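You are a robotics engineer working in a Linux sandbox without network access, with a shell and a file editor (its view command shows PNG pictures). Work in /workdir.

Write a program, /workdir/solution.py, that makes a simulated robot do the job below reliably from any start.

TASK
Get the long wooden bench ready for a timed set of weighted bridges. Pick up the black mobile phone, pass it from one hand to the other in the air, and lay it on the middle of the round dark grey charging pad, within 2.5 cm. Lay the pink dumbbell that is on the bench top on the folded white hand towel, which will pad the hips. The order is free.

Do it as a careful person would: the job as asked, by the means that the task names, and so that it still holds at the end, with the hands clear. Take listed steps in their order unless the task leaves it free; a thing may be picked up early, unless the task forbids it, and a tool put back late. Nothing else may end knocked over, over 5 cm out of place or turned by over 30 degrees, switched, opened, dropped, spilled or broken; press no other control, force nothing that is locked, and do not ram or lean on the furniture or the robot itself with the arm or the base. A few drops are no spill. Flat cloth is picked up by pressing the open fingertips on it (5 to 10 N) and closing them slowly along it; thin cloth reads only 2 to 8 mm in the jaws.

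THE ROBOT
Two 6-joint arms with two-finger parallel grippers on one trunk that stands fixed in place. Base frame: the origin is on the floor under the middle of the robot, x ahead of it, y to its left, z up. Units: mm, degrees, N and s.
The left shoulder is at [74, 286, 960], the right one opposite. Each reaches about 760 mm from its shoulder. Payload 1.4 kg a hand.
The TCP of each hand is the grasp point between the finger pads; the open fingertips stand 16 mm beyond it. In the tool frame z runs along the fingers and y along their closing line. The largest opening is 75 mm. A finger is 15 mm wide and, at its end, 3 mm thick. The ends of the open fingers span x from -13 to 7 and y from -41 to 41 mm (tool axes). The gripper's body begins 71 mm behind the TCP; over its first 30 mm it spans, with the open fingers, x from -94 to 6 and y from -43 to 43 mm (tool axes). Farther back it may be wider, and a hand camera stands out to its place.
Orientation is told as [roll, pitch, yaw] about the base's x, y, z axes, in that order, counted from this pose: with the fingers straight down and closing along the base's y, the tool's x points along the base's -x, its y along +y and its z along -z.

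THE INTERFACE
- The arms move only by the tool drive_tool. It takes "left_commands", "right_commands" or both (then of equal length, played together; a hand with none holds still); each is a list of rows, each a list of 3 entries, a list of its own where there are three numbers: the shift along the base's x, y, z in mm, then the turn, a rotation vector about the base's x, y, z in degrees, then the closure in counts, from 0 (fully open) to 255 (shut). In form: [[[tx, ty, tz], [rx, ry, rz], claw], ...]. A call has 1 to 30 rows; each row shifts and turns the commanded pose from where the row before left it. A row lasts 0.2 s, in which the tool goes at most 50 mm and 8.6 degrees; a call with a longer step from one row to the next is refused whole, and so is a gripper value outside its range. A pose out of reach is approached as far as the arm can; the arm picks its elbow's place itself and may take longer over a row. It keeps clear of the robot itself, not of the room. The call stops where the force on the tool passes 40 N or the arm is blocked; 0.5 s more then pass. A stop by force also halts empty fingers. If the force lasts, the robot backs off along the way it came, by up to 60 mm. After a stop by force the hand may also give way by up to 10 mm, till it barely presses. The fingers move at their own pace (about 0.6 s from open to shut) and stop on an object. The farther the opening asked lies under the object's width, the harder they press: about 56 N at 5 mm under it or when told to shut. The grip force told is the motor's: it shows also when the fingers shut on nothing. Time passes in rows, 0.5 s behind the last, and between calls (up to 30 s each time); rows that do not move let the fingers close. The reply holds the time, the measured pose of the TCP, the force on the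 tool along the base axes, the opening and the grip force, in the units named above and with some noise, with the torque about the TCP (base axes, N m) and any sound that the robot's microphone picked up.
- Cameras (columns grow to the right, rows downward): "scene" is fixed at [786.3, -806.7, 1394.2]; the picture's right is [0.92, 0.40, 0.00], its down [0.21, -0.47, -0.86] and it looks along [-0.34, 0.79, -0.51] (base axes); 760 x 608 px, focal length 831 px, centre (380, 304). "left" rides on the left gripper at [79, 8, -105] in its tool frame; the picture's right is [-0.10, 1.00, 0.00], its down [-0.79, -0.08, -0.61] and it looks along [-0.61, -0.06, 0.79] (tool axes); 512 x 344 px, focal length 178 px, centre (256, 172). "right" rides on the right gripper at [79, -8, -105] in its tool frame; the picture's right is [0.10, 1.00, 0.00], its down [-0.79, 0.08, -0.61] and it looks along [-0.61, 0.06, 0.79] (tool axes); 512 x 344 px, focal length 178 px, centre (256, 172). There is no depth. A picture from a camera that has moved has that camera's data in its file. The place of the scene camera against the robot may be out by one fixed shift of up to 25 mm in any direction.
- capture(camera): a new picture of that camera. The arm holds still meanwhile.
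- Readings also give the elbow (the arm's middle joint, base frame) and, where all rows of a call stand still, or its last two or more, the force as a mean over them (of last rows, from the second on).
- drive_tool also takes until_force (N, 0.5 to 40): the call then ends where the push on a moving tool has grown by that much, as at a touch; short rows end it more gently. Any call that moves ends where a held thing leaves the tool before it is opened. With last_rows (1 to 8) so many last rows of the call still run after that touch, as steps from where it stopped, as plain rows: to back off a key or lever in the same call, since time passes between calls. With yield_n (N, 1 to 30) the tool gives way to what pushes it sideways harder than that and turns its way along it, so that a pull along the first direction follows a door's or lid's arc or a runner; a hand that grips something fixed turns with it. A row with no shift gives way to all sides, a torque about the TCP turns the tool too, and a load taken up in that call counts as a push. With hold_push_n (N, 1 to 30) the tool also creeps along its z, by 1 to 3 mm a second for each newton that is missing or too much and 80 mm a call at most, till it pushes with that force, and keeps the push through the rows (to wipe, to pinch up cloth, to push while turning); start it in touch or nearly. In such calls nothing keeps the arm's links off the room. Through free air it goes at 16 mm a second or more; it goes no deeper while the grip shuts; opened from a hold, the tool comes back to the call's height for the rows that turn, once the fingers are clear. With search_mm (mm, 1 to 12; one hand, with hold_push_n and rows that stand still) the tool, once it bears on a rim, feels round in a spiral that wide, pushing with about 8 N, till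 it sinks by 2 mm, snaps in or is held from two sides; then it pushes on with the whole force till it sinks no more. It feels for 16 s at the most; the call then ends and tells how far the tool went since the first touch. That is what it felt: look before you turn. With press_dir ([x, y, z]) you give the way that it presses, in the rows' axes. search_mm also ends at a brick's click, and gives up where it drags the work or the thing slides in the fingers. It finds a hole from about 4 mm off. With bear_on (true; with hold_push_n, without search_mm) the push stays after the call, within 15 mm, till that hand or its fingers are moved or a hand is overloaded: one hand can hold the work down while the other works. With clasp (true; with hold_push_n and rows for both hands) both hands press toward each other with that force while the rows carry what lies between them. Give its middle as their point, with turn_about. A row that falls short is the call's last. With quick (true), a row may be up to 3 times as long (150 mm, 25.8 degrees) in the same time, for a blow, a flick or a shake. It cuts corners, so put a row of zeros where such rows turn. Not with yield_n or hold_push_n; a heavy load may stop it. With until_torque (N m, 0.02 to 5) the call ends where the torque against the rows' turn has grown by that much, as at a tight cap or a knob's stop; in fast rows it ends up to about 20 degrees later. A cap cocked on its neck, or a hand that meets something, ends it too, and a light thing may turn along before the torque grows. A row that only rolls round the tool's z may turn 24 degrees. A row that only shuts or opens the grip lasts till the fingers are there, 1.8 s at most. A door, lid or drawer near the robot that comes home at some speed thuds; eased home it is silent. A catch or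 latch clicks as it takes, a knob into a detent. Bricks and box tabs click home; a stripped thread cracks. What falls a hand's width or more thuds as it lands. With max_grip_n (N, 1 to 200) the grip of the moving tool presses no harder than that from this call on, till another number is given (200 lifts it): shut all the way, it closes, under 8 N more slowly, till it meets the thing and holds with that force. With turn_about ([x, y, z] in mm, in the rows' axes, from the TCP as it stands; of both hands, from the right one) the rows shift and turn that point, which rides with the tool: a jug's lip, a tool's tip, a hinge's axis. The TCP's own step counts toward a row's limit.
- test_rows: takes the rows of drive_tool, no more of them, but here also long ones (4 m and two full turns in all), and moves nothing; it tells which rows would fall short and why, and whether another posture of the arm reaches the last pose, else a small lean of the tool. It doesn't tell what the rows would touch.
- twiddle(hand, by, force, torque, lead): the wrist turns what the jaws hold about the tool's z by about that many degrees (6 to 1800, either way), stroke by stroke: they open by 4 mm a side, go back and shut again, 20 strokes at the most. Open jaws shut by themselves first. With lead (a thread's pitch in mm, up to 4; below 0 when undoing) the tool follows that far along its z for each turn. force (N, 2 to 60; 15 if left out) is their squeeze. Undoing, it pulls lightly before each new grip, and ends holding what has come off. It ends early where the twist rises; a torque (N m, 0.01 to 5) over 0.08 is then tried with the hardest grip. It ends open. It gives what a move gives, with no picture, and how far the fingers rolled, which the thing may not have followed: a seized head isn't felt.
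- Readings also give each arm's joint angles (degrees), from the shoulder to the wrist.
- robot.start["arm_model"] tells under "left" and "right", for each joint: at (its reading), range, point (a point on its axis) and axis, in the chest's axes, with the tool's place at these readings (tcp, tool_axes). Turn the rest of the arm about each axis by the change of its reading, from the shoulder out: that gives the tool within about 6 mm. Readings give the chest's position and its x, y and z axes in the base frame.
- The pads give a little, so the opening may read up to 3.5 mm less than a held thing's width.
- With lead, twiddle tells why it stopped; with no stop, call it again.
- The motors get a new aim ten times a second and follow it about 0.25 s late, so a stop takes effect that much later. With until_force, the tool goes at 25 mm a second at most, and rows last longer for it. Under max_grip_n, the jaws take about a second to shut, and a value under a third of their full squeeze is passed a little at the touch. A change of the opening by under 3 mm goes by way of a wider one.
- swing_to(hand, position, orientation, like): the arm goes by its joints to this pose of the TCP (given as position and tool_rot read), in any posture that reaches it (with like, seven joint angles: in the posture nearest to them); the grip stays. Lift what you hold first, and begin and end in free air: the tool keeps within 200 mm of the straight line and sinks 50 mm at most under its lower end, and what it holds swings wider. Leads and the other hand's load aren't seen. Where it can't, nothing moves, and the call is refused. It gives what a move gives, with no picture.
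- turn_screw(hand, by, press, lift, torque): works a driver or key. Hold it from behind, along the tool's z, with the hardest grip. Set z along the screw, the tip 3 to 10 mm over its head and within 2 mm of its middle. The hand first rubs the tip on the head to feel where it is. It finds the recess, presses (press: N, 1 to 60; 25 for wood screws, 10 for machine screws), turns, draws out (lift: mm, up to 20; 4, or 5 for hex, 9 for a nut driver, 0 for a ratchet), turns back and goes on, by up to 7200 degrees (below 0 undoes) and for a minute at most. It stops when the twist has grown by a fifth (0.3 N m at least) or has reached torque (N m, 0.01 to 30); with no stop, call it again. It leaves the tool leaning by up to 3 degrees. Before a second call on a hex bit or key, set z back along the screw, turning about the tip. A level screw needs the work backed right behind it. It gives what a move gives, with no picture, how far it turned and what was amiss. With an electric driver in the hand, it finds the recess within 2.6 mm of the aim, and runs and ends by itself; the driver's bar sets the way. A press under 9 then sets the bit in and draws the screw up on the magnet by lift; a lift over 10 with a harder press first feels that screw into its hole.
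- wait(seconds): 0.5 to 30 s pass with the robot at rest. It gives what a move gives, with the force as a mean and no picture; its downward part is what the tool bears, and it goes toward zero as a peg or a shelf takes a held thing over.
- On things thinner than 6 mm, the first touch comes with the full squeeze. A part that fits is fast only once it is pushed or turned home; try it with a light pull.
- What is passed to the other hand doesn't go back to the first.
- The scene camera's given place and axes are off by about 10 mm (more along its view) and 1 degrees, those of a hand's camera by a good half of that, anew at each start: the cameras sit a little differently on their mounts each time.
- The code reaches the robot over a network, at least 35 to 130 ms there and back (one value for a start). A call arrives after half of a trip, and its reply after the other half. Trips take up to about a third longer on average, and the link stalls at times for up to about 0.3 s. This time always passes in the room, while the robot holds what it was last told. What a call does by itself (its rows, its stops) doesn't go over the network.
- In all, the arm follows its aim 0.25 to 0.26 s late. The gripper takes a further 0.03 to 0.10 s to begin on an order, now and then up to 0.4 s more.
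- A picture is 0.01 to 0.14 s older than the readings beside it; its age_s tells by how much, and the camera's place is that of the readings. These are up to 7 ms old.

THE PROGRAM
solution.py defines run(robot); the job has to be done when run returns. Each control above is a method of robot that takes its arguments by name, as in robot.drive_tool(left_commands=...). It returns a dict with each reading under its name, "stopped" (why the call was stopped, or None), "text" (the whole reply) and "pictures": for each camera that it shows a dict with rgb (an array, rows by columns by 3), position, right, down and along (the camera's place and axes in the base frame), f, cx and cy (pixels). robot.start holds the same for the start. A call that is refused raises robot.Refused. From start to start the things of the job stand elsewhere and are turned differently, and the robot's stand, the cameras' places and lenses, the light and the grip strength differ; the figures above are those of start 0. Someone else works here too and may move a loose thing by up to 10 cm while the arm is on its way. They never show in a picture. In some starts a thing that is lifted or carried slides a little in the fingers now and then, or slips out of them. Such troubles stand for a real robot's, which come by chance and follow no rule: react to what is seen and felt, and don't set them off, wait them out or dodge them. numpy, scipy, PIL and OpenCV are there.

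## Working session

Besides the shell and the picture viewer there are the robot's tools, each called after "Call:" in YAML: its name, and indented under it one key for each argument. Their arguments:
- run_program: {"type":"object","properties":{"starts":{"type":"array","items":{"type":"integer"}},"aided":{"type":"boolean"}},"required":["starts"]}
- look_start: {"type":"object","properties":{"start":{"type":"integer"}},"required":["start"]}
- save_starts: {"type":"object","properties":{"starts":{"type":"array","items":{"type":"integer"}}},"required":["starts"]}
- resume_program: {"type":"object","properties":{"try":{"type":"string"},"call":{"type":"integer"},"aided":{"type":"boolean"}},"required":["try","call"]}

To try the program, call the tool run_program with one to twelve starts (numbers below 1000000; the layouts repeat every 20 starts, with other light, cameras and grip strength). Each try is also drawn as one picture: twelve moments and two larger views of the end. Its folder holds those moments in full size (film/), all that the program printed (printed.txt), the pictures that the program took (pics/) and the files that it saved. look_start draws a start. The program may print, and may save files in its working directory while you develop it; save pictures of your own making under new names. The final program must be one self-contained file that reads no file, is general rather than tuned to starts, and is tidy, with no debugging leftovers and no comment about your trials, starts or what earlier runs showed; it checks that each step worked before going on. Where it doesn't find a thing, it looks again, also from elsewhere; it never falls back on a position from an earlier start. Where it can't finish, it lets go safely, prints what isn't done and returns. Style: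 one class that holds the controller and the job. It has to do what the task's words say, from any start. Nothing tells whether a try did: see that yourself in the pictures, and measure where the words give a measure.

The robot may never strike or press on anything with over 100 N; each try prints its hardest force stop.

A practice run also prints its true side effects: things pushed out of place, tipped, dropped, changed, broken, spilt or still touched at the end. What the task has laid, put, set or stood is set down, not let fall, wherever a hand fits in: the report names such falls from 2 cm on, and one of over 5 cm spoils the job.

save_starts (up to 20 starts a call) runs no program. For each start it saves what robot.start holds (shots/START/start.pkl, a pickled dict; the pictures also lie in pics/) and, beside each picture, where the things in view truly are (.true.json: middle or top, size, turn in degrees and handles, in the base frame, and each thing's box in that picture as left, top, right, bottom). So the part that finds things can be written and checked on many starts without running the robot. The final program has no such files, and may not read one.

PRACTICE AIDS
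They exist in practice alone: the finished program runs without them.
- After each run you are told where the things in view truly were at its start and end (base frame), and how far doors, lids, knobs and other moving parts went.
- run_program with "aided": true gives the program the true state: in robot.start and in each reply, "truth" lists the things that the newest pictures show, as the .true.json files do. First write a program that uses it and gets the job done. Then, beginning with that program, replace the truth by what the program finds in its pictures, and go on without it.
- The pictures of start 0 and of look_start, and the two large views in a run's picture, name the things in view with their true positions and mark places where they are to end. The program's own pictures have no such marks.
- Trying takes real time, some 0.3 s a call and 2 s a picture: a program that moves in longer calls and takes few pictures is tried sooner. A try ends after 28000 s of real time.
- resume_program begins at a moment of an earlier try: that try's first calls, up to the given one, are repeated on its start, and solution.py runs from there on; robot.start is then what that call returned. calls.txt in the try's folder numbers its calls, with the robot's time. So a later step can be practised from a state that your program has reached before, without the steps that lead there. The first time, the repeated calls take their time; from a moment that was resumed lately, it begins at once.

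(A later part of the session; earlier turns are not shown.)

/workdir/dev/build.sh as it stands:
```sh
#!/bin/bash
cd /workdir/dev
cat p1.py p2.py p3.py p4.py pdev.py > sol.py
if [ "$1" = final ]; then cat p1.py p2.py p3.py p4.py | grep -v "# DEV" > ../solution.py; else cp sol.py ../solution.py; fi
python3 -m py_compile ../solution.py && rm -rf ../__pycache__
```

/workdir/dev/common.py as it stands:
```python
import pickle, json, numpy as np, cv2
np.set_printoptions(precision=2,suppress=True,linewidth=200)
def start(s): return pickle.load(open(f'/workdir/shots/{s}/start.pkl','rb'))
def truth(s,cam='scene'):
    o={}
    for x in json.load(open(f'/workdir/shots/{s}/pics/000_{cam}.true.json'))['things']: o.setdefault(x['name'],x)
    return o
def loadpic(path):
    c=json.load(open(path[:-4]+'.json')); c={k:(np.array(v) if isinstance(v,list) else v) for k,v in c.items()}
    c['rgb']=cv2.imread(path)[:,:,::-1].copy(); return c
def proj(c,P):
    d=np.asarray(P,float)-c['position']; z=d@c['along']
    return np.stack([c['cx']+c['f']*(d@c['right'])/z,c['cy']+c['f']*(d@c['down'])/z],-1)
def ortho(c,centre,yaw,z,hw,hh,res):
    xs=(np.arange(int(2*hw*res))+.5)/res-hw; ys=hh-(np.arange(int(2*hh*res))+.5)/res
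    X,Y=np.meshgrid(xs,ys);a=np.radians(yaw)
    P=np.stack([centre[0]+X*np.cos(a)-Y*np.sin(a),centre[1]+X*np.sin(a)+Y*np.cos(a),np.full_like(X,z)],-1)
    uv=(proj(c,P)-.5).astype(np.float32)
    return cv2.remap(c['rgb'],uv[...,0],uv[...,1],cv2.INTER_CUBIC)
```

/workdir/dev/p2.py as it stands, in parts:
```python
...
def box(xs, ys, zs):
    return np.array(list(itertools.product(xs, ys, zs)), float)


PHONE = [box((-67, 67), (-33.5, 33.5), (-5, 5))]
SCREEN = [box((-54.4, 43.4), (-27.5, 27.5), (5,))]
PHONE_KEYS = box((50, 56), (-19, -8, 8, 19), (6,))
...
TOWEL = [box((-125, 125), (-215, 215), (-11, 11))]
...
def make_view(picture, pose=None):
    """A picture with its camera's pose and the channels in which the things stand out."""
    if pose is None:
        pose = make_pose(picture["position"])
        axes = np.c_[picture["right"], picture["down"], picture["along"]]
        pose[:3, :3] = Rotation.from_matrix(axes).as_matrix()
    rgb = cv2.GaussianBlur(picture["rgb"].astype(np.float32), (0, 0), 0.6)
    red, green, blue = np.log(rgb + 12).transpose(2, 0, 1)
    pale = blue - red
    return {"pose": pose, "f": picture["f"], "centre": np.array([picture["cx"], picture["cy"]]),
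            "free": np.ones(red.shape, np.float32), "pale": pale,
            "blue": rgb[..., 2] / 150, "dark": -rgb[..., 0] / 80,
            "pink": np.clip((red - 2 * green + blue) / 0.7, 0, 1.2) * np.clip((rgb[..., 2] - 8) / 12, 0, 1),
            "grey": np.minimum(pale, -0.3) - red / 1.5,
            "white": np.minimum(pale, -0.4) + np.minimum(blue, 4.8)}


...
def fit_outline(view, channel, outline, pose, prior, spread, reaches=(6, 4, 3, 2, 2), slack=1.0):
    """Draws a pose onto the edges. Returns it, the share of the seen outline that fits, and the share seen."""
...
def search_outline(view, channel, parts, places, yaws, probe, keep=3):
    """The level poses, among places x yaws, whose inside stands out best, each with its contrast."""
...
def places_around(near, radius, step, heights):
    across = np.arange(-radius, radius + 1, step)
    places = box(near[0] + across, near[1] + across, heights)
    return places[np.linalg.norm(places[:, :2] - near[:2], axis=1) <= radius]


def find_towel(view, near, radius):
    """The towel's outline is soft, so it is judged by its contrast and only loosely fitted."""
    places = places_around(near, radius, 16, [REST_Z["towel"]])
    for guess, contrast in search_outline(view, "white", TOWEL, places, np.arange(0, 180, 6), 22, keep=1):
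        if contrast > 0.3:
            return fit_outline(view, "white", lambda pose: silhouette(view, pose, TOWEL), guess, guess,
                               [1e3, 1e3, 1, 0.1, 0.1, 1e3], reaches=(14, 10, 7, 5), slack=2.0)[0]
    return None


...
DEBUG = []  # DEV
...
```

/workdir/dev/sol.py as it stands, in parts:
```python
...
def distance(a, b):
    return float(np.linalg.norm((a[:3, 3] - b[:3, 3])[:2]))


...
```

```bash
cd /workdir/dev; python3 - <<'E'
s=open('p2.py').read()
s=s.replace('SCREEN = [box((-54.4, 43.4), (-27.5, 27.5), (5,))]','SCREEN = [box((-53.4, 42.4), (-27.7, 27.7), (5,))]')
s=s.replace('''"white": np.minimum(pale, -0.4) + np.minimum(blue, 4.8)}''','''"white": (np.minimum(pale, -0.4) + np.minimum(blue, 4.8) - 2) * np.clip((rgb[..., 0] - 70) / 40, 0, 1)}''')
s=s.replace('''            return fit_outline(view, "white"''','''            DEBUG.append(("towel", round(contrast, 2), 0, True, guess[:3, 3]))  # DEV
            return fit_outline(view, "white"''')
open('p2.py','w').write(s)
E
./build.sh; grep -v "^  \|^given\|^mount" ../runs/009_start5/log.txt | cut -c1-130 | grep -v "^seen.* l " ; cat > t1.py <<'E'
from replay import *
import sol
# towel: best and best-elsewhere contrast, over start pictures and all scene pictures of the runs
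def top(v):
    pl=places_around(np.array([450,80.]),600,16,[791]);r=search_outline(v,'white',TOWEL,pl,np.arange(0,180,6),22,keep=60)
    other=[c for p,c in r if distance(p,r[0][0])>200]
    return r[0][0],r[0][1],other[0] if other else 0
out=[]
for s in range(40):
    p,c,o=top(make_view(start(s)['pictures']['scene']));out.append((c,o,np.linalg.norm(p[:2,3]-truth(s)['hand towel']['centre'][:2])))
print(np.array(out).T.round(2).tolist())
for f in sorted(glob.glob('/workdir/runs/009_start6/pics/*scene.png'))[:4]:
    p,c,o=top(make_view(loadpic(f)));print(f[-14:],p[:2,3],round(c,2),round(o,2))
E
python3 t1.py
```

```text
found #0 phone [ 361. -179.  785.   -1.] dumbbell [ 527. -125.  810.   98.] pad [645. -89. 785.  -2.] towel [576. 214. 791.   0.]
found #1 phone [ 361. -179.  785.   -1.] dumbbell [ 527. -125.  810.   98.] pad [646. -90. 785.  -0.] towel [576. 214. 791.   0.]
plan dumbbell 3.4 left [ -4.1  -1.7   4.6  25.4 -37.2 -16. ]
plan dumbbell 2.7 left [ -0.2  -0.    0.2  13.  -39.3  -8.3]
## Trouble: the dumbbell has moved.
found #5 phone [ 345. -175.  785.   -1.] dumbbell [ 452. -146.  810.   93.] pad [629. -86. 785.  -2.] towel [559. 217. 791.   0.]
plan dumbbell 6.8 left [ -3.4  -2.    5.5  22.8 -28.  -11.2]
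plan dumbbell 6.7 left [ -3.4  -2.    5.5  22.8 -28.  -11.2]
found #10 phone [ 346. -174.  785.   -1.] dumbbell [557. 210. 830. 103.] pad [630. -85. 785.  -1.] towel [560. 218. 791.   0.]
found #11 phone [ 346. -174.  785.   -1.] dumbbell [557. 210. 830. 103.] pad [630. -85. 785.  -0.] towel [560. 218. 791.   0.]
plan phone 8.1 right [48.   0.  11.6  0.  25.   0. ]
seen #12 r phone [ 348.  -159.9  777.8    4.8    5.     5.9] tool in it [ -3.2 -10.6 100.4  -4.   18.8  -7.9] 
plan phone 0.2 right [-10.    0.   12.5   0.  -15.    0. ]
seen #13 r phone [ 352.3 -155.1  791.7   -0.5   -1.5    5.4] tool in it [-53.9  -3.2  83.1   0.6 -12.3   0.4] 
seen #14 r phone [ 353.2 -159.6  788.6   -0.8   -1.7    5.1] tool in it [-23.5   4.8  55.4   0.3 -14.9   0.1] 
seen #15 r phone [ 352.1 -159.   788.8   -0.6   -1.8    5.4] tool in it [-21.   -0.5  51.2  -0.2 -14.9  -0.2] 
seen #16 r phone [ 351.4 -159.8  787.8   -0.6   -2.     5.4] tool in it [ -8.3   0.7  30.2   0.  -15.    0.1] 
seen #17 r phone [ 350.  -159.4  787.5   -0.6   -2.3    5.4] tool in it [ -9.2   0.2  12.7   0.  -14.8   0.1] 
seen #18 r phone [ 349.2 -160.8  852.6   -1.1   -1.3    5.4] tool in it [ -9.4   0.2  12.7   0.  -14.8   0.1] 
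seen #19 r phone [ 376.6 -132.   866.5    0.6   -0.8   47.5] tool in it [ -9.4   0.2  12.7   0.  -14.8   0. ] 
found #20 phone [ 371. -132.  785.   43.] dumbbell [559. 224. 830. 103.] pad [632. -71. 785.   0.] towel [562. 232. 791.   0.]
plan phone 1.2 right [-50.    0.   12.8   0.  -32.    0. ]
seen #21 r phone [ 379.3 -127.6  798.7   -4.7   -7.2   48.5] tool in it [-88.8   1.8  92.8   4.3 -24.7  -8.1] 
plan phone 1.6 right [-50.    0.   12.8   0.  -32.    0. ]
seen #22 r phone [ 378.4 -133.   795.1   -4.5   -1.2   47.7] tool in it [-83.   -2.1  82.4   4.9 -31.3  -1.2] 
seen #23 r phone [ 375.8 -130.2  794.6   -4.5   -1.6   47.9] tool in it [-61.4  -3.7  54.   -0.3 -31.5   0.1] 
seen #24 r phone [ 375.7 -129.9  795.4   -4.3   -1.6   48. ] tool in it [-61.9  -0.1  51.4  -0.3 -31.9   0. ] 
seen #25 r phone [ 375.2 -129.4  794.    -4.6   -2.1   47.9] tool in it [-47.7  -1.3  32.5   0.4 -31.9  -0.2] 
seen #26 r phone [ 375.9 -126.4  795.4   -4.6   -5.4   48.1] tool in it [-52.7  -1.2  13.9  -0.  -28.7   0.1] 
seen #27 r phone [ 375.4 -126.2  795.7   -5.    -5.2   47.7] tool in it [-48.2  -1.4  13.2   0.1 -32.7   0.5] 
seen #28 r phone [ 394.  -112.3  787.8   -4.7   -4.7   48.6] tool in it [-71.    4.1  23.6  -0.5 -32.7  -0.9] 
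## Trouble: the phone has moved.
found #29 phone [ 378. -127.  785.   42.] dumbbell [567. 228. 830. 103.] pad [640. -66. 785.   1.] towel [570. 237. 791.   0.]
plan phone 1.6 right [-50.    0.   12.8   0.  -32.    0. ]
seen #30 r phone [ 375.1 -131.9  796.    -3.9   -1.    46.3] tool in it [-84.8   0.3  81.9   4.6 -30.1  -7.8] 
plan phone 1.6 right [-50.    0.   12.8   0.  -32.    0. ]
seen #31 r phone [ 376.3 -132.7  795.2   -4.3   -1.1   46.4] tool in it [-87.2  -3.1  82.4   4.9 -31.4  -2.3] 
seen #32 r phone [ 374.4 -129.6  794.5   -4.4   -1.6   46.5] tool in it [-62.2  -4.1  55.2   0.5 -31.5   0.1] 
seen #33 r phone [ 374.6 -130.2  795.7   -4.5   -1.7   46.4] tool in it [-62.3   0.7  50.9   0.2 -31.8   0. ] 
seen #34 r phone [ 373.3 -129.2  794.2   -4.4   -2.    46.5] tool in it [-49.4  -1.4  31.6  -0.1 -31.8   0.2] 
seen #35 r phone [ 374.2 -125.5  795.5   -4.6   -5.5   46.3] tool in it [-51.9  -1.8  14.1   0.2 -28.7   0.2] 
seen #36 r phone [ 374.1 -124.6  795.8   -4.5   -5.4   46.8] tool in it [-52.6  -1.2  13.8  -0.3 -31.5  -0.3] 
seen #37 r phone [ 373.8 -124.7  794.9   -4.7   -5.3   46.6] tool in it [-52.   -1.4  13.4  -0.1 -31.9  -0.2] 
seen #38 r phone [ 369.5 -118.9  851.2   -3.4   -1.8   48.1] tool in it [-47.    0.3  11.8   0.  -35.5  -0.6] 
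meeting 0.1 [484.2 -96.2 860. ] 96.00000000000001 [-54.    0.    9.2   0.  -42.    0. ]
seen #39 r phone [487.6 -84.5 869.6  -1.2  -4.9  94.1] tool in it [-52.8  -1.7  14.1   1.2 -31.9   0.9] 
gap 27.245020535085057
found #50 phone [639. -72. 795. 144.] dumbbell [565. 223. 830. 103.] pad [636. -70. 785.  12.] towel [567. 232. 791.   0.]
## Done.
[[0.7, 0.7, 0.61, 0.7, 0.7, 0.7, 0.5, 0.59, 0.7, 0.68, 0.7, 0.62, 0.7, 0.7, 0.5, 0.55, 0.56, 0.63, 0.65, 0.7, 0.49, 0.7, 0.66, 0.7, 0.68, 0.7, 0.56, 0.69, 0.7, 0.7, 0.68, 0.7, 0.64, 0.7, 0.7, 0.42, 0.66, 0.68, 0.59, 0.46], [0.37, 0.36, 0.33, 0.37, 0.32, 0.46, 0.33, 0.28, 0.36, 0.33, 0.43, 0.34, 0.36, 0.41, 0.38, 0.36, 0.35, 0.43, 0.4, 0.35, 0.35, 0.33, 0.37, 0.41, 0.34, 0.35, 0.37, 0.48, 0.34, 0.32, 0.42, 0.34, 0.33, 0.33, 0.32, 0.35, 0.28, 0.32, 0.34, 0.34], [63.91, 48.33, 10.77, 47.41, 32.56, 32.8, 28.64, 66.85, 46.52, 29.73, 24.17, 18.97, 22.36, 22.36, 22.36, 24.17, 7.21, 15.81, 22.36, 56.85, 37.36, 36.22, 44.41, 38.47, 23.41, 25.06, 29.73, 23.77, 37.36, 65.39, 11.66, 6.32, 44.41, 32.8, 38.21, 24.17, 60.83, 10.44, 57.58, 23.32]]
/000_scene.png [522. 296.] 0.5 0.33
/004_scene.png [522. 296.] 0.5 0.33
/044_scene.png [522. 296.] 0.5 0.32
/079_scene.png [522. 296.] 0.5 0.3
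```

```bash
cd /workdir/dev; wc -l p1.py p2.py p3.py p4.py pdev.py; cat build.sh; cat p1.py; cat p2.py
```

```text
   63 p1.py
  330 p2.py
   87 p3.py
  642 p4.py
   25 pdev.py
 1147 total
#!/bin/bash
cd /workdir/dev
cat p1.py p2.py p3.py p4.py pdev.py > sol.py
if [ "$1" = final ]; then cat p1.py p2.py p3.py p4.py | grep -v "# DEV" > ../solution.py; else cp sol.py ../solution.py; fi
python3 -m py_compile ../solution.py && rm -rf ../__pycache__
"""Lay the dumbbell on the towel; pass the phone from hand to hand and lay it on the charging pad.

Things are found by fitting their outlines to the pictures. The scene camera gives rough places;
every grasp and set-down is then steered by the camera of the hand that does it, calibrated against
that hand's own fingers. Poses are 4x4 matrices in the base frame, in mm and degrees.
"""
import itertools

import cv2
import numpy as np
from scipy.spatial.transform import Rotation

BENCH_Z = 780.0
UP = np.array([0.0, 0.0, 1.0])
SIDE = {"left": 1.0, "right": -1.0}


# ---------------------------------------------------------------- poses

def make_pose(position=(0, 0, 0), yaw=0.0, pitch=0.0, roll=0.0):
    pose = np.eye(4)
    pose[:3, :3] = Rotation.from_euler("xyz", [roll, pitch, yaw], degrees=True).as_matrix()
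    pose[:3, 3] = position
    return pose


FINGERS_DOWN = make_pose(pitch=180)


def tool_pose(position, yaw=0.0, lean=0.0):
    """Fingers down, leaning forward by `lean`, with forward turned by `yaw`."""
    return make_pose(position, yaw, -lean) @ FINGERS_DOWN


def carry(pose, points):
    return np.asarray(points, float) @ pose[:3, :3].T + pose[:3, 3]


def nudged(pose, step):
    """The pose shifted by step[:3] and turned about its own origin by the rotation vector step[3:]."""
    out = pose.copy()
    out[:3, 3] += step[:3]
    if len(step) > 3:
        out[:3, :3] = Rotation.from_rotvec(step[3:], degrees=True).as_matrix() @ pose[:3, :3]
    return out


def step_between(start, end):
    turn = Rotation.from_matrix(end[:3, :3] @ start[:3, :3].T).as_rotvec(degrees=True)
    return np.r_[end[:3, 3] - start[:3, 3], turn]


def yaw_of(pose):
    return np.degrees(np.arctan2(pose[1, 0], pose[0, 0]))


def slope_of(pose):
    return np.degrees(np.arccos(np.clip(pose[2, 2], -1, 1)))


def wrap(angle):
    return (angle + 180.0) % 360.0 - 180.0


# ---------------------------------------------------------------- shapes (lists of convex parts)

def ring(radius, count):
    angle = np.arange(count) * 2 * np.pi / count
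    return radius * np.c_[np.cos(angle), np.sin(angle)]


def along_x(*sections):
    return np.vstack([np.c_[np.full(count, x), ring(radius, count)] for x, radius, count in sections])


def box(xs, ys, zs):
    return np.array(list(itertools.product(xs, ys, zs)), float)


PHONE = [box((-67, 67), (-33.5, 33.5), (-5, 5))]
SCREEN = [box((-53.4, 42.4), (-27.7, 27.7), (5,))]
PHONE_KEYS = box((50, 56), (-19, -8, 8, 19), (6,))
PAD = [np.vstack([np.c_[ring(radius, 36), np.full(36, z)] for radius, z in ((53.5, -5), (53.5, 3), (52, 5))])]
TOWEL = [box((-125, 125), (-215, 215), (-11, 11))]
DUMBBELL = [along_x((-50, 15, 16), (0, 17, 16), (50, 15, 16))] + [
    along_x((50 * s, 29, 6), (55 * s, 34.6, 6), (84 * s, 34.6, 6), (89 * s, 29, 6)) for s in (-1, 1)]
REST_Z = {"phone": BENCH_Z + 5, "pad": BENCH_Z + 5, "towel": BENCH_Z + 11, "dumbbell": BENCH_Z + 30}

# The outlines of the open left fingers as their camera sees them (tool axes); the right hand is the mirror image.
FINGER_OUTLINES = [
    np.array([[-49.3, -62.0, -61.5], [6.6, -62.0, -61.5], [6.5, -62.0, -53.4], [6.3, -44.6, -11.2],
              [5.6, -40.5, 15.6], [7.9, -37.5, 15.2], [-4.5, -37.5, 16.5], [-16.8, -37.5, 3.1],
              [-60.5, -40.8, -42.3]]),
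    np.array([[-42.8, 39.6, -27.4], [-15.9, 37.5, 0.3], [-3.5, 37.5, 14.0], [7.3, 37.5, 14.0],
              [6.8, 40.2, 14.8], [6.3, 45.2, -11.2], [5.9, 60.5, -46.8], [5.2, 61.9, -50.9],
              [3.7, 63.1, -68.4], [-27.8, 59.7, -70.2]])]


def nominal_mount(hand):
    """The hand camera's pose in the tool frame, by design."""
    side = SIDE[hand]
    right, along = np.array([-0.0976 * side, 0.9952, 0.0]), np.array([-0.6093, -0.0598 * side, 0.7907])
    mount = make_pose((79.3, 7.8 * side, -103.8))
    mount[:3, :3] = Rotation.from_matrix(np.c_[right, np.cross(along, right), along]).as_matrix()
    return mount


def finger_outlines(hand, width=75.0):
    shut = (75.0 - width) / 2
    return [(line + [0, way * shut, 0]) * [1, SIDE[hand], 1] for line, way in zip(FINGER_OUTLINES, (1, -1))]


# ---------------------------------------------------------------- pictures

def make_view(picture, pose=None):
    """A picture with its camera's pose and the channels in which the things stand out."""
    if pose is None:
        pose = make_pose(picture["position"])
        axes = np.c_[picture["right"], picture["down"], picture["along"]]
        pose[:3, :3] = Rotation.from_matrix(axes).as_matrix()
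    rgb = cv2.GaussianBlur(picture["rgb"].astype(np.float32), (0, 0), 0.6)
    red, green, blue = np.log(rgb + 12).transpose(2, 0, 1)
    pale = blue - red
    return {"pose": pose, "f": picture["f"], "centre": np.array([picture["cx"], picture["cy"]]),
            "free": np.ones(red.shape, np.float32), "pale": pale,
            "blue": rgb[..., 2] / 150, "dark": -rgb[..., 0] / 80,
            "pink": np.clip((red - 2 * green + blue) / 0.7, 0, 1.2) * np.clip((rgb[..., 2] - 8) / 12, 0, 1),
            "grey": np.minimum(pale, -0.3) - red / 1.5,
            "white": (np.minimum(pale, -0.4) + np.minimum(blue, 4.8) - 2) * np.clip((rgb[..., 0] - 70) / 40, 0, 1)}


def project(view, points):
    local = (points - view["pose"][:3, 3]) @ view["pose"][:3, :3]
    return view["centre"] + view["f"] * local[..., :2] / np.maximum(local[..., 2:], 1.0)


def rays(view, pixels):
    flat = (np.asarray(pixels, float) - view["centre"]) / view["f"]
    return np.c_[flat, np.ones(len(flat))] @ view["pose"][:3, :3].T


def sample(image, pixels, outside=None):
    count = pixels.size // 2
    grid = np.resize((pixels - 0.5).astype(np.float32), (count // 1024 + 1, 1024, 2))
    border = cv2.BORDER_REPLICATE if outside is None else cv2.BORDER_CONSTANT
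    values = cv2.remap(image, grid, None, cv2.INTER_LINEAR, borderMode=border, borderValue=outside or 0)
    return values.ravel()[:count].reshape(pixels.shape[:-1])


def blank_out(view, pixels, margin=3):
    polygon = np.clip(pixels, -3000, 3000).round().astype(np.int32)
    cv2.fillPoly(view["free"], [polygon], 0)
    cv2.polylines(view["free"], [polygon], True, 0, 2 * margin + 1)


def blank_body(view, pose, points):
    blank_out(view, cv2.convexHull(project(view, carry(pose, points)).astype(np.float32))[:, 0], margin=2)


def edge_points(view, pose, lines, spacing):
    """Points along clockwise lines (object frame), with their outward normals in the picture."""
    points, normals = [], []
    for line in lines:
        pixels = project(view, carry(pose, line))
        legs = np.diff(pixels, axis=0)
        lengths = np.maximum(np.linalg.norm(legs, axis=1), 1e-6)
        ends = np.cumsum(lengths)
        count = int(np.clip(ends[-1] / spacing, 4, 200))
        at = (np.arange(count) + 0.5) * ends[-1] / count
        leg = np.searchsorted(ends, at)
        back = ((ends[leg] - at) / lengths[leg])[:, None]
        points.append(line[leg] * back + line[leg + 1] * (1 - back))
        normals.append(legs[leg, ::-1] * [1, -1] / lengths[leg, None])
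    return np.vstack(points), np.vstack(normals)


def silhouette(view, pose, parts, spacing=3.0):
    """Edge points on the outline of a union of convex parts."""
    hulls = []
    for part in parts:
        pixels = project(view, carry(pose, part)).astype(np.float32)
        order = cv2.convexHull(pixels, returnPoints=False).ravel()
        hulls.append((part[np.r_[order, order[0]]], pixels[order]))
    points, normals = [], []
    for line, own in hulls:
        spots, outward = edge_points(view, pose, [line], spacing)
        beside = project(view, carry(pose, spots)) + 1.5 * outward
        seen = [all(cv2.pointPolygonTest(hull, tuple(pixel), False) < 0 for _, hull in hulls if hull is not own)
                for pixel in beside]
        points.append(spots[seen])
        normals.append(outward[seen])
    return np.vstack(points), np.vstack(normals)


def find_edges(image, pixels, normals, reach):
    """Along each normal: where the image falls most steeply, and by how much it falls there."""
    offsets = np.arange(-reach - 1, reach + 1.01, 0.25)
    profile = sample(image, pixels[:, None] + offsets[:, None] * normals[:, None])
    fall = profile[:, :-8] - profile[:, 8:]
    peak = np.clip(fall.argmax(1), 1, fall.shape[1] - 2)
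    before, top, after = (fall[np.arange(len(peak)), peak + k] for k in (-1, 0, 1))
    between = np.clip(0.5 * (before - after) / np.minimum(before - 2 * top + after, -1e-6), -1, 1)
    return offsets[peak + 4] + 0.25 * between, top


def solve_pose(pose, misfit, prior, spread, rounds=3, robust=True):
    """Gauss-Newton on misfit(pose), pulled toward the prior by 1 / spread."""
    for _ in range(rounds):
        now = misfit(pose)
        slope = np.array([misfit(nudged(pose, 0.02 * axis)) - now for axis in np.eye(6)]).T / 0.02
        trust = 1 / (1 + now ** 2) if robust else np.ones(len(now))
        pull = 1 / np.square(spread)
        stiffness = slope.T @ (slope * trust[:, None]) + np.diag(pull)
        pose = nudged(pose, -np.linalg.solve(stiffness, slope.T @ (trust * now) + pull * step_between(prior, pose)))
    return pose


def fit_outline(view, channel, outline, pose, prior, spread, reaches=(6, 4, 3, 2, 2), slack=1.0):
    """Draws a pose onto the edges. Returns it, the share of the seen outline that fits, and the share seen."""
    for reach in reaches:
        points, normals = outline(pose)
        pixels = project(view, carry(pose, points))
        seen = sample(view["free"], pixels, outside=0) > 0.99
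        if seen.sum() < 10:
            return pose, 0.0, 0.0
        points, normals, pixels = points[seen], normals[seen], pixels[seen]
        offset, fall = find_edges(view[channel], pixels, normals, reach)
        edges = pixels + offset[:, None] * normals
        weight = np.clip(fall / 0.2 - 0.4, 0, 1) / (slack * reach / 2)

        def gap(trial):
            return ((project(view, carry(trial, points)) - edges) * normals).sum(1)

        pose = solve_pose(pose, lambda trial: gap(trial) * weight, prior, spread)
    return pose, float(np.mean((np.abs(gap(pose)) < slack) & (fall > 0.14))), float(seen.mean())


def calibrate_mount(hand, pictures):
    """The camera's pose in the tool frame and how well it fits, from pictures of the open fingers."""
    view = make_view(pictures[0], np.eye(4))
    view["dark"] = np.min([make_view(picture, np.eye(4))["dark"] for picture in pictures], axis=0)
    mount = nominal_mount(hand)
    lines = [carry(np.linalg.inv(mount), line[::int(SIDE[hand])]) for line in finger_outlines(hand)]
    points, normals = edge_points(view, np.eye(4), lines, 3.0)
    shifts = box(np.arange(-14, 14.1, 1.5), np.arange(-14, 14.1, 1.5), np.arange(-26, 26.1, 2))
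    pixels = project(view, points + shifts[:, None])
    contrast = sample(view["dark"], pixels - 2.5 * normals) - sample(view["dark"], pixels + 2.5 * normals)
    guess = make_pose(shifts[np.clip(contrast, -0.6, 0.6).mean(1).argmax()])
    error, fit, _ = fit_outline(view, "dark", lambda pose: edge_points(view, pose, lines, 3.0), guess, np.eye(4),
                                [10, 10, 20, 0.8, 0.8, 0.8], reaches=(4, 3, 2, 2), slack=0.8)
    return mount @ np.linalg.inv(error), fit


def search_outline(view, channel, parts, places, yaws, probe, keep=3):
    """The level poses, among places x yaws, whose inside stands out best, each with its contrast."""
    pixels = project(view, places)
    places = places[np.all((pixels > -20) & (pixels < 2 * view["centre"] + 20), axis=1)]
    if not len(places):
        return []
    scores = []
    for yaw in yaws:
        model = make_pose(np.median(places, axis=0), yaw)
        points, normals = silhouette(view, model, parts)
        some = np.linspace(0, len(points), 36, endpoint=False).astype(int)
        points, normals = carry(model, points[some]), normals[some]
        pixels = project(view, points)
        outward = rays(view, pixels + normals) - rays(view, pixels)
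        outward *= probe / np.linalg.norm(outward, axis=1)[:, None]
        inner, outer = (project(view, places[:, None] + (points - model[:3, 3] + way * outward)) for way in (-1, 1))
        contrast = np.clip(sample(view[channel], inner) - sample(view[channel], outer), -0.7, 0.7)
        seen = sample(view["free"], inner, outside=0) * sample(view["free"], outer, outside=0)
        scores.append((contrast * seen + 0.15 * (1 - seen)).mean(1))
    scores = np.array(scores)
    best_yaw, scores = scores.argmax(0), scores.max(0)
    found = []
    for _ in range(keep):
        best = scores.argmax()
        found.append((make_pose(places[best], yaws[best_yaw[best]]), scores[best]))
        scores[np.linalg.norm(places - places[best], axis=1) < 40] = -1
    return found


def places_around(near, radius, step, heights):
    across = np.arange(-radius, radius + 1, step)
    places = box(near[0] + across, near[1] + across, heights)
    return places[np.linalg.norm(places[:, :2] - near[:2], axis=1) <= radius]


def find_towel(view, near, radius):
    """The towel's outline is soft, so it is judged by its contrast and only loosely fitted."""
    places = places_around(near, radius, 16, [REST_Z["towel"]])
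    for guess, contrast in search_outline(view, "white", TOWEL, places, np.arange(0, 180, 6), 22, keep=1):
        if contrast > 0.3:
            DEBUG.append(("towel", round(contrast, 2), 0, True, guess[:3, 3]))  # DEV
            return fit_outline(view, "white", lambda pose: silhouette(view, pose, TOWEL), guess, guess,
                               [1e3, 1e3, 1, 0.1, 0.1, 1e3], reaches=(14, 10, 7, 5), slack=2.0)[0]
    return None


# shape, channel, yaws, grid step (mm), probe depth (mm), edge slack (px)
SEARCHES = {"dumbbell": (DUMBBELL, "pink", np.arange(0, 180, 10), 8, 7, 2.0), "pad": (PAD, "grey", [0], 5, 5, 1.5)}


def find_solid(view, name, expected, radius, spread):
    """The pose of the dumbbell or the pad: where it is expected, or else within `radius` of that; or None."""
    parts, channel, yaws, step, probe, slack = SEARCHES[name]
    near = expected[:3, 3]

    def fitted(guess):
        pose, fit, seen = fit_outline(view, channel, lambda pose: silhouette(view, pose, parts), guess,
                                      level_prior(guess, expected), spread, reaches=(10, 7, 5, 4, 3), slack=slack)
        level = abs(pose[2, 3] - near[2]) < 45 and abs(pose[2, 0]) < 0.3
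        good = level and seen >= 0.22 and fit >= max(0.65, 1 - seen / 2)
        DEBUG.append((name, round(fit, 2), round(seen, 2), good, pose[:3, 3].round()))  # DEV
        return (fit * seen if good else 0.0), fit, pose

    score, fit, pose = fitted(expected)
    if score and fit >= 0.8:
        return pose
    heights = near[2] + np.array([0] if radius > 250 else [-18, -6, 6, 18])
    guesses = search_outline(view, channel, parts, places_around(near, radius, step, heights), yaws, probe)
    score, _, pose = max([(score, fit, pose)] + [fitted(guess) for guess, _ in guesses], key=lambda found: found[0])
    return pose if score else None


DEBUG = []  # DEV
def screen_corners(view):
    """For each bright bluish-white patch, the four corners of a quadrilateral that fills it."""
    for palest in (0.02, -0.08, -0.2):
        mask = ((view["pale"] > palest) & (view["blue"] > 0.7)).astype(np.uint8)
        mask = cv2.morphologyEx(mask, cv2.MORPH_CLOSE, np.ones((2, 2), np.uint8))
        contours = cv2.findContours(mask, cv2.RETR_EXTERNAL, cv2.CHAIN_APPROX_SIMPLE)[0]
        hulls = sorted((cv2.convexHull(contour) for contour in contours), key=cv2.contourArea, reverse=True)
        for hull in hulls[:6]:
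            if cv2.contourArea(hull) < 120 or len(hull) < 4:
                continue
            corners = hull[:, 0].astype(float)
            while len(corners) > 4:
                a, b = np.roll(corners, 1, 0) - corners, np.roll(corners, -1, 0) - corners
                corners = np.delete(corners, np.abs(a[:, 0] * b[:, 1] - a[:, 1] * b[:, 0]).argmin(), 0)
            yield corners


def find_phone(view, expected, spread):
    """The pose of the phone, screen up and with its keys toward +x, or None."""
    corners_3d = SCREEN[0][[0, 1, 3, 2]]
    guesses = [expected]
    for corners in screen_corners(view):
        for turn in range(2):
            target = np.roll(corners, turn, 0)
            solved, rotation, shift = cv2.solvePnP(corners_3d, (target - view["centre"]) / view["f"], np.eye(3), None,
                                                   flags=cv2.SOLVEPNP_SQPNP)
            if not solved:
                continue
            long_side = view["pose"][:3, :3] @ cv2.Rodrigues(rotation)[0][:, 0]
            guess = make_pose(carry(view["pose"], shift.ravel()), np.degrees(np.arctan2(long_side[1], long_side[0])))

            def corner_misfit(pose):
                return (project(view, carry(pose, corners_3d)) - target).ravel() / 2

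            guess = solve_pose(guess, corner_misfit, level_prior(guess, expected), spread, rounds=5, robust=False)
            if np.abs(corner_misfit(guess)).max() < 5:
                guesses.append(guess)
    best, best_score = None, 0.0
    for guess in guesses:
        pose, fit, seen = fit_outline(view, "blue", lambda pose: silhouette(view, pose, SCREEN, 2.0), guess,
                                      level_prior(guess, expected), spread, reaches=(5, 3, 2, 2, 1.5), slack=0.6)
        odd = np.abs(step_between(level_prior(pose, expected), pose) / spread).max()
        if fit >= 0.7 and seen >= 0.55 and odd < 6 and fit * seen - 0.02 * odd > best_score and is_screen(view, pose):
            best, best_score = pose, fit * seen - 0.02 * odd
    if best is None:
        return None
    turned = best @ make_pose((2 * SCREEN[0][:, 0].mean(), 0, 0), 180)
    best = max((best, turned), key=lambda pose: sample(view["blue"], project(view, carry(pose, PHONE_KEYS))).mean())
    # Seen flat, the keys merge with the screen, and the picture tells little about the place along the phone.
    eye, foreseen = carry(np.linalg.inv(best), [view["pose"][:3, 3], expected[:3, 3]])
    if eye[2] - 5 < 0.25 * np.hypot(eye[0], eye[1]) and abs(foreseen[0]) < 20:
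        best = best @ make_pose((foreseen[0], 0, 0))
    return best


def level_prior(guess, expected):
    """The expected pose, slid and turned within its own plane to where the guess lies."""
    local = np.linalg.inv(expected) @ guess
    return expected @ make_pose([*local[:2, 3], 0], yaw_of(local))


def is_screen(view, pose):
    """Bright, nearly colourless and with dark print on it."""
    pixels = project(view, carry(pose, box(np.arange(-45, 36, 2.5), np.arange(-20, 21, 4), (5,))))
    blue = sample(view["blue"], pixels)
    return np.median(sample(view["pale"], pixels)) > -0.15 and np.median(blue) > 0.8 and blue.min() < 0.85 * blue.max()
```

```bash
cd /workdir/dev; cat p3.py; cat pdev.py
```

```text
# ---------------------------------------------------------------- reach and clearance

# Points on the open hand (tool axes): fingers, finger carriers, body and camera.
HAND_POINTS = np.vstack([box((-5, 8), (-41, 41), (16,)), box((-17, 7), (-43, 43), (2,)),
                         box((-43, 7), (-51, 51), (-27,)), box((-94, -44, 7), (-62, 0, 62), (-60, -101)),
                         box((20, 45), (0,), (-105,)), box((71, 101), (-20, 20), (-114,)),
                         box((86,), (-20, 20), (-99, -129))])
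HALF_SIZES = {"phone": (67, 34, 6), "pad": (50, 50, 5), "towel": (130, 220, 12), "dumbbell": (89, 35, 30)}
# The robot's own beam and arm pedestals, with the margin that the arms keep from them.
ROBOT_BOXES = [(make_pose((30, 0, 830)), (142, 445, 36)),
               (make_pose((60, 300, 950)), (55, 55, 100)), (make_pose((60, -300, 950)), (55, 55, 100))]
JOINT_RANGES = np.array([[-88, 118], [14, 175], [-88, 88], [-88, 88], [-118, 118]])


def arm_base(hand):
    return np.array([60.0, 300.0 * SIDE[hand], 960.0])


def spare_reach(hand, pose):
    """How far the arm is from full stretch (mm) and from a joint's end (degrees) with its tool at this pose."""
    across, along = pose[:3, 0], pose[:3, 2]
    wrist = pose[:3, 3] - 44 * across - 166.3 * along - arm_base(hand)
    out = np.array([wrist[0], wrist[1], 0.0]) / np.hypot(wrist[0], wrist[1])
    pitch = np.arctan2(-along[2], along @ out)
    swing = np.arcsin(np.clip(along[1] * out[0] - along[0] * out[1], -1, 1))
    unrolled = -np.sin(pitch) * out - np.cos(pitch) * UP
    roll = np.arctan2(-unrolled @ pose[:3, 1], unrolled @ across)
    radius, height = wrist @ out - 74 * np.cos(pitch) - 20, wrist[2] + 74 * np.sin(pitch)
    upper, fore, span = 264.0, 252.2, np.hypot(radius, height)
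    bend = np.arccos(np.clip((span ** 2 - upper ** 2 - fore ** 2) / (2 * upper * fore), -1, 1))
    shoulder = np.arctan2(radius, height) - np.arctan2(fore * np.sin(bend), upper + fore * np.cos(bend))
    elbow = bend + np.radians(13.8)
    joints = np.degrees([shoulder, max(elbow, 1.0), pitch - shoulder - elbow + np.pi / 2, swing, roll])
    return upper + fore - span, np.minimum(joints - JOINT_RANGES[:, 0], JOINT_RANGES[:, 1] - joints).min()


def clearance(points, boxes):
    """The least distance of the points from the boxes; negative inside one."""
    least = np.inf
    for pose, half in boxes:
        beyond = np.abs((points - pose[:3, 3]) @ pose[:3, :3]) - half
        least = min(least, (np.linalg.norm(np.maximum(beyond, 0), axis=1) + np.minimum(beyond.max(1), 0)).min())
    return least


def pose_cost(hand, poses, boxes, load=()):
    """0 for poses that are easy and clear, more near any limit, infinite beyond one. `load`: points in tool axes."""
    cost = 0.0
    points = np.vstack([HAND_POINTS, np.reshape(load, (-1, 3))])
    for pose in poses:
        stretch, joint = spare_reach(hand, pose)
        if stretch < 3 or joint < 3:
            return np.inf
        gap = min(clearance(carry(pose, points), boxes + ROBOT_BOXES),
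                  carry(pose, HAND_POINTS[12:])[:, 2].min() - BENCH_Z)
        if gap < 1:
            return np.inf
        cost = max(cost, 6 * max(1 - stretch / 45, 0) ** 2 + 6 * max(1 - joint / 25, 0) ** 2
                   + 6 * max(1 - gap / 22, 0) ** 2)
    return cost


def cheapest(options):
    """Of (cost, ...) tuples, the one of least finite cost, or None."""
    return min((option for option in options if np.isfinite(option[0])), key=lambda option: option[0], default=None)


def bearing(hand, position):
    offset = position - arm_base(hand)
    return np.degrees(np.arctan2(offset[1], offset[0]))


def arc(hand, start, end, count=24):
    """Poses from start to end that swing round the arm's base, without turning the wrist through its end."""
    def unpack(pose):
        roll, pitch, yaw = Rotation.from_matrix((pose @ FINGERS_DOWN)[:3, :3]).as_euler("xyz", degrees=True)
        heading = bearing(hand, pose[:3, 3])
        radius = np.linalg.norm((pose[:3, 3] - arm_base(hand))[:2])
        return np.array([heading, radius, pose[2, 3], wrap(yaw - heading), pitch, roll])

    poses = []
    for heading, radius, height, turn, pitch, roll in np.linspace(unpack(start), unpack(end), count + 1)[1:]:
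        flat = arm_base(hand)[:2] + radius * np.array([np.cos(np.radians(heading)), np.sin(np.radians(heading))])
        poses.append(make_pose([*flat, height], heading + turn, pitch, roll) @ FINGERS_DOWN)
    return poses



# DEV-BEGIN
import sys
np.set_printoptions(precision=1, suppress=True, linewidth=250)
LOG = [sys.stdout]
PICS = [0]
def start_log():
    import builtins
    LOG[0] = open("log.txt", "w", buffering=1)
    plain = builtins.print
    def both(*a, **k):
        plain(*a, **k)
        if "file" not in k: plain("##", *a, file=LOG[0])
    globals()["print"] = both
def log(*a): print(*a, file=LOG[0])
def euler(pose): return Rotation.from_matrix(pose[:3, :3]).as_euler("xyz", True)
def describe(grasp): return np.r_[grasp[:3, 3], euler(grasp @ FINGERS_DOWN)]
def log_move(r, h, step):
    extra = [f"{k}: {r[k]}" for k in r if not k.startswith(("left_", "right_", "chest", "time", "text", "pictures", "stopped", "truth")) and "joints allow" not in k]
    log(f"  {r['time_s']:.1f} {h[0]}", step.round(), "at", np.array(r[h + "_position"]), np.array(r[h + "_tool_rot"]).round(), "F", np.array(r[h + "_force"]).round(), "w", r[h + "_width"], r[h + "_grasp_force"], r["stopped"] or "", *extra)
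def log_seen(job, hand, name, pose):
    if pose is None: log(f"seen #{PICS[0]}", hand, name, None, DEBUG[-4:] if name != "phone" else ""); return
    log(f"seen #{PICS[0]}", hand[0], name, np.r_[pose[:3, 3], euler(pose)], "tool in it", describe(np.linalg.inv(pose) @ job.tool(hand)), max(DEBUG[-4:], key=lambda d: np.allclose(d[4], pose[:3, 3], atol=1))[1:3] if name != "phone" else "")
# DEV-END
```

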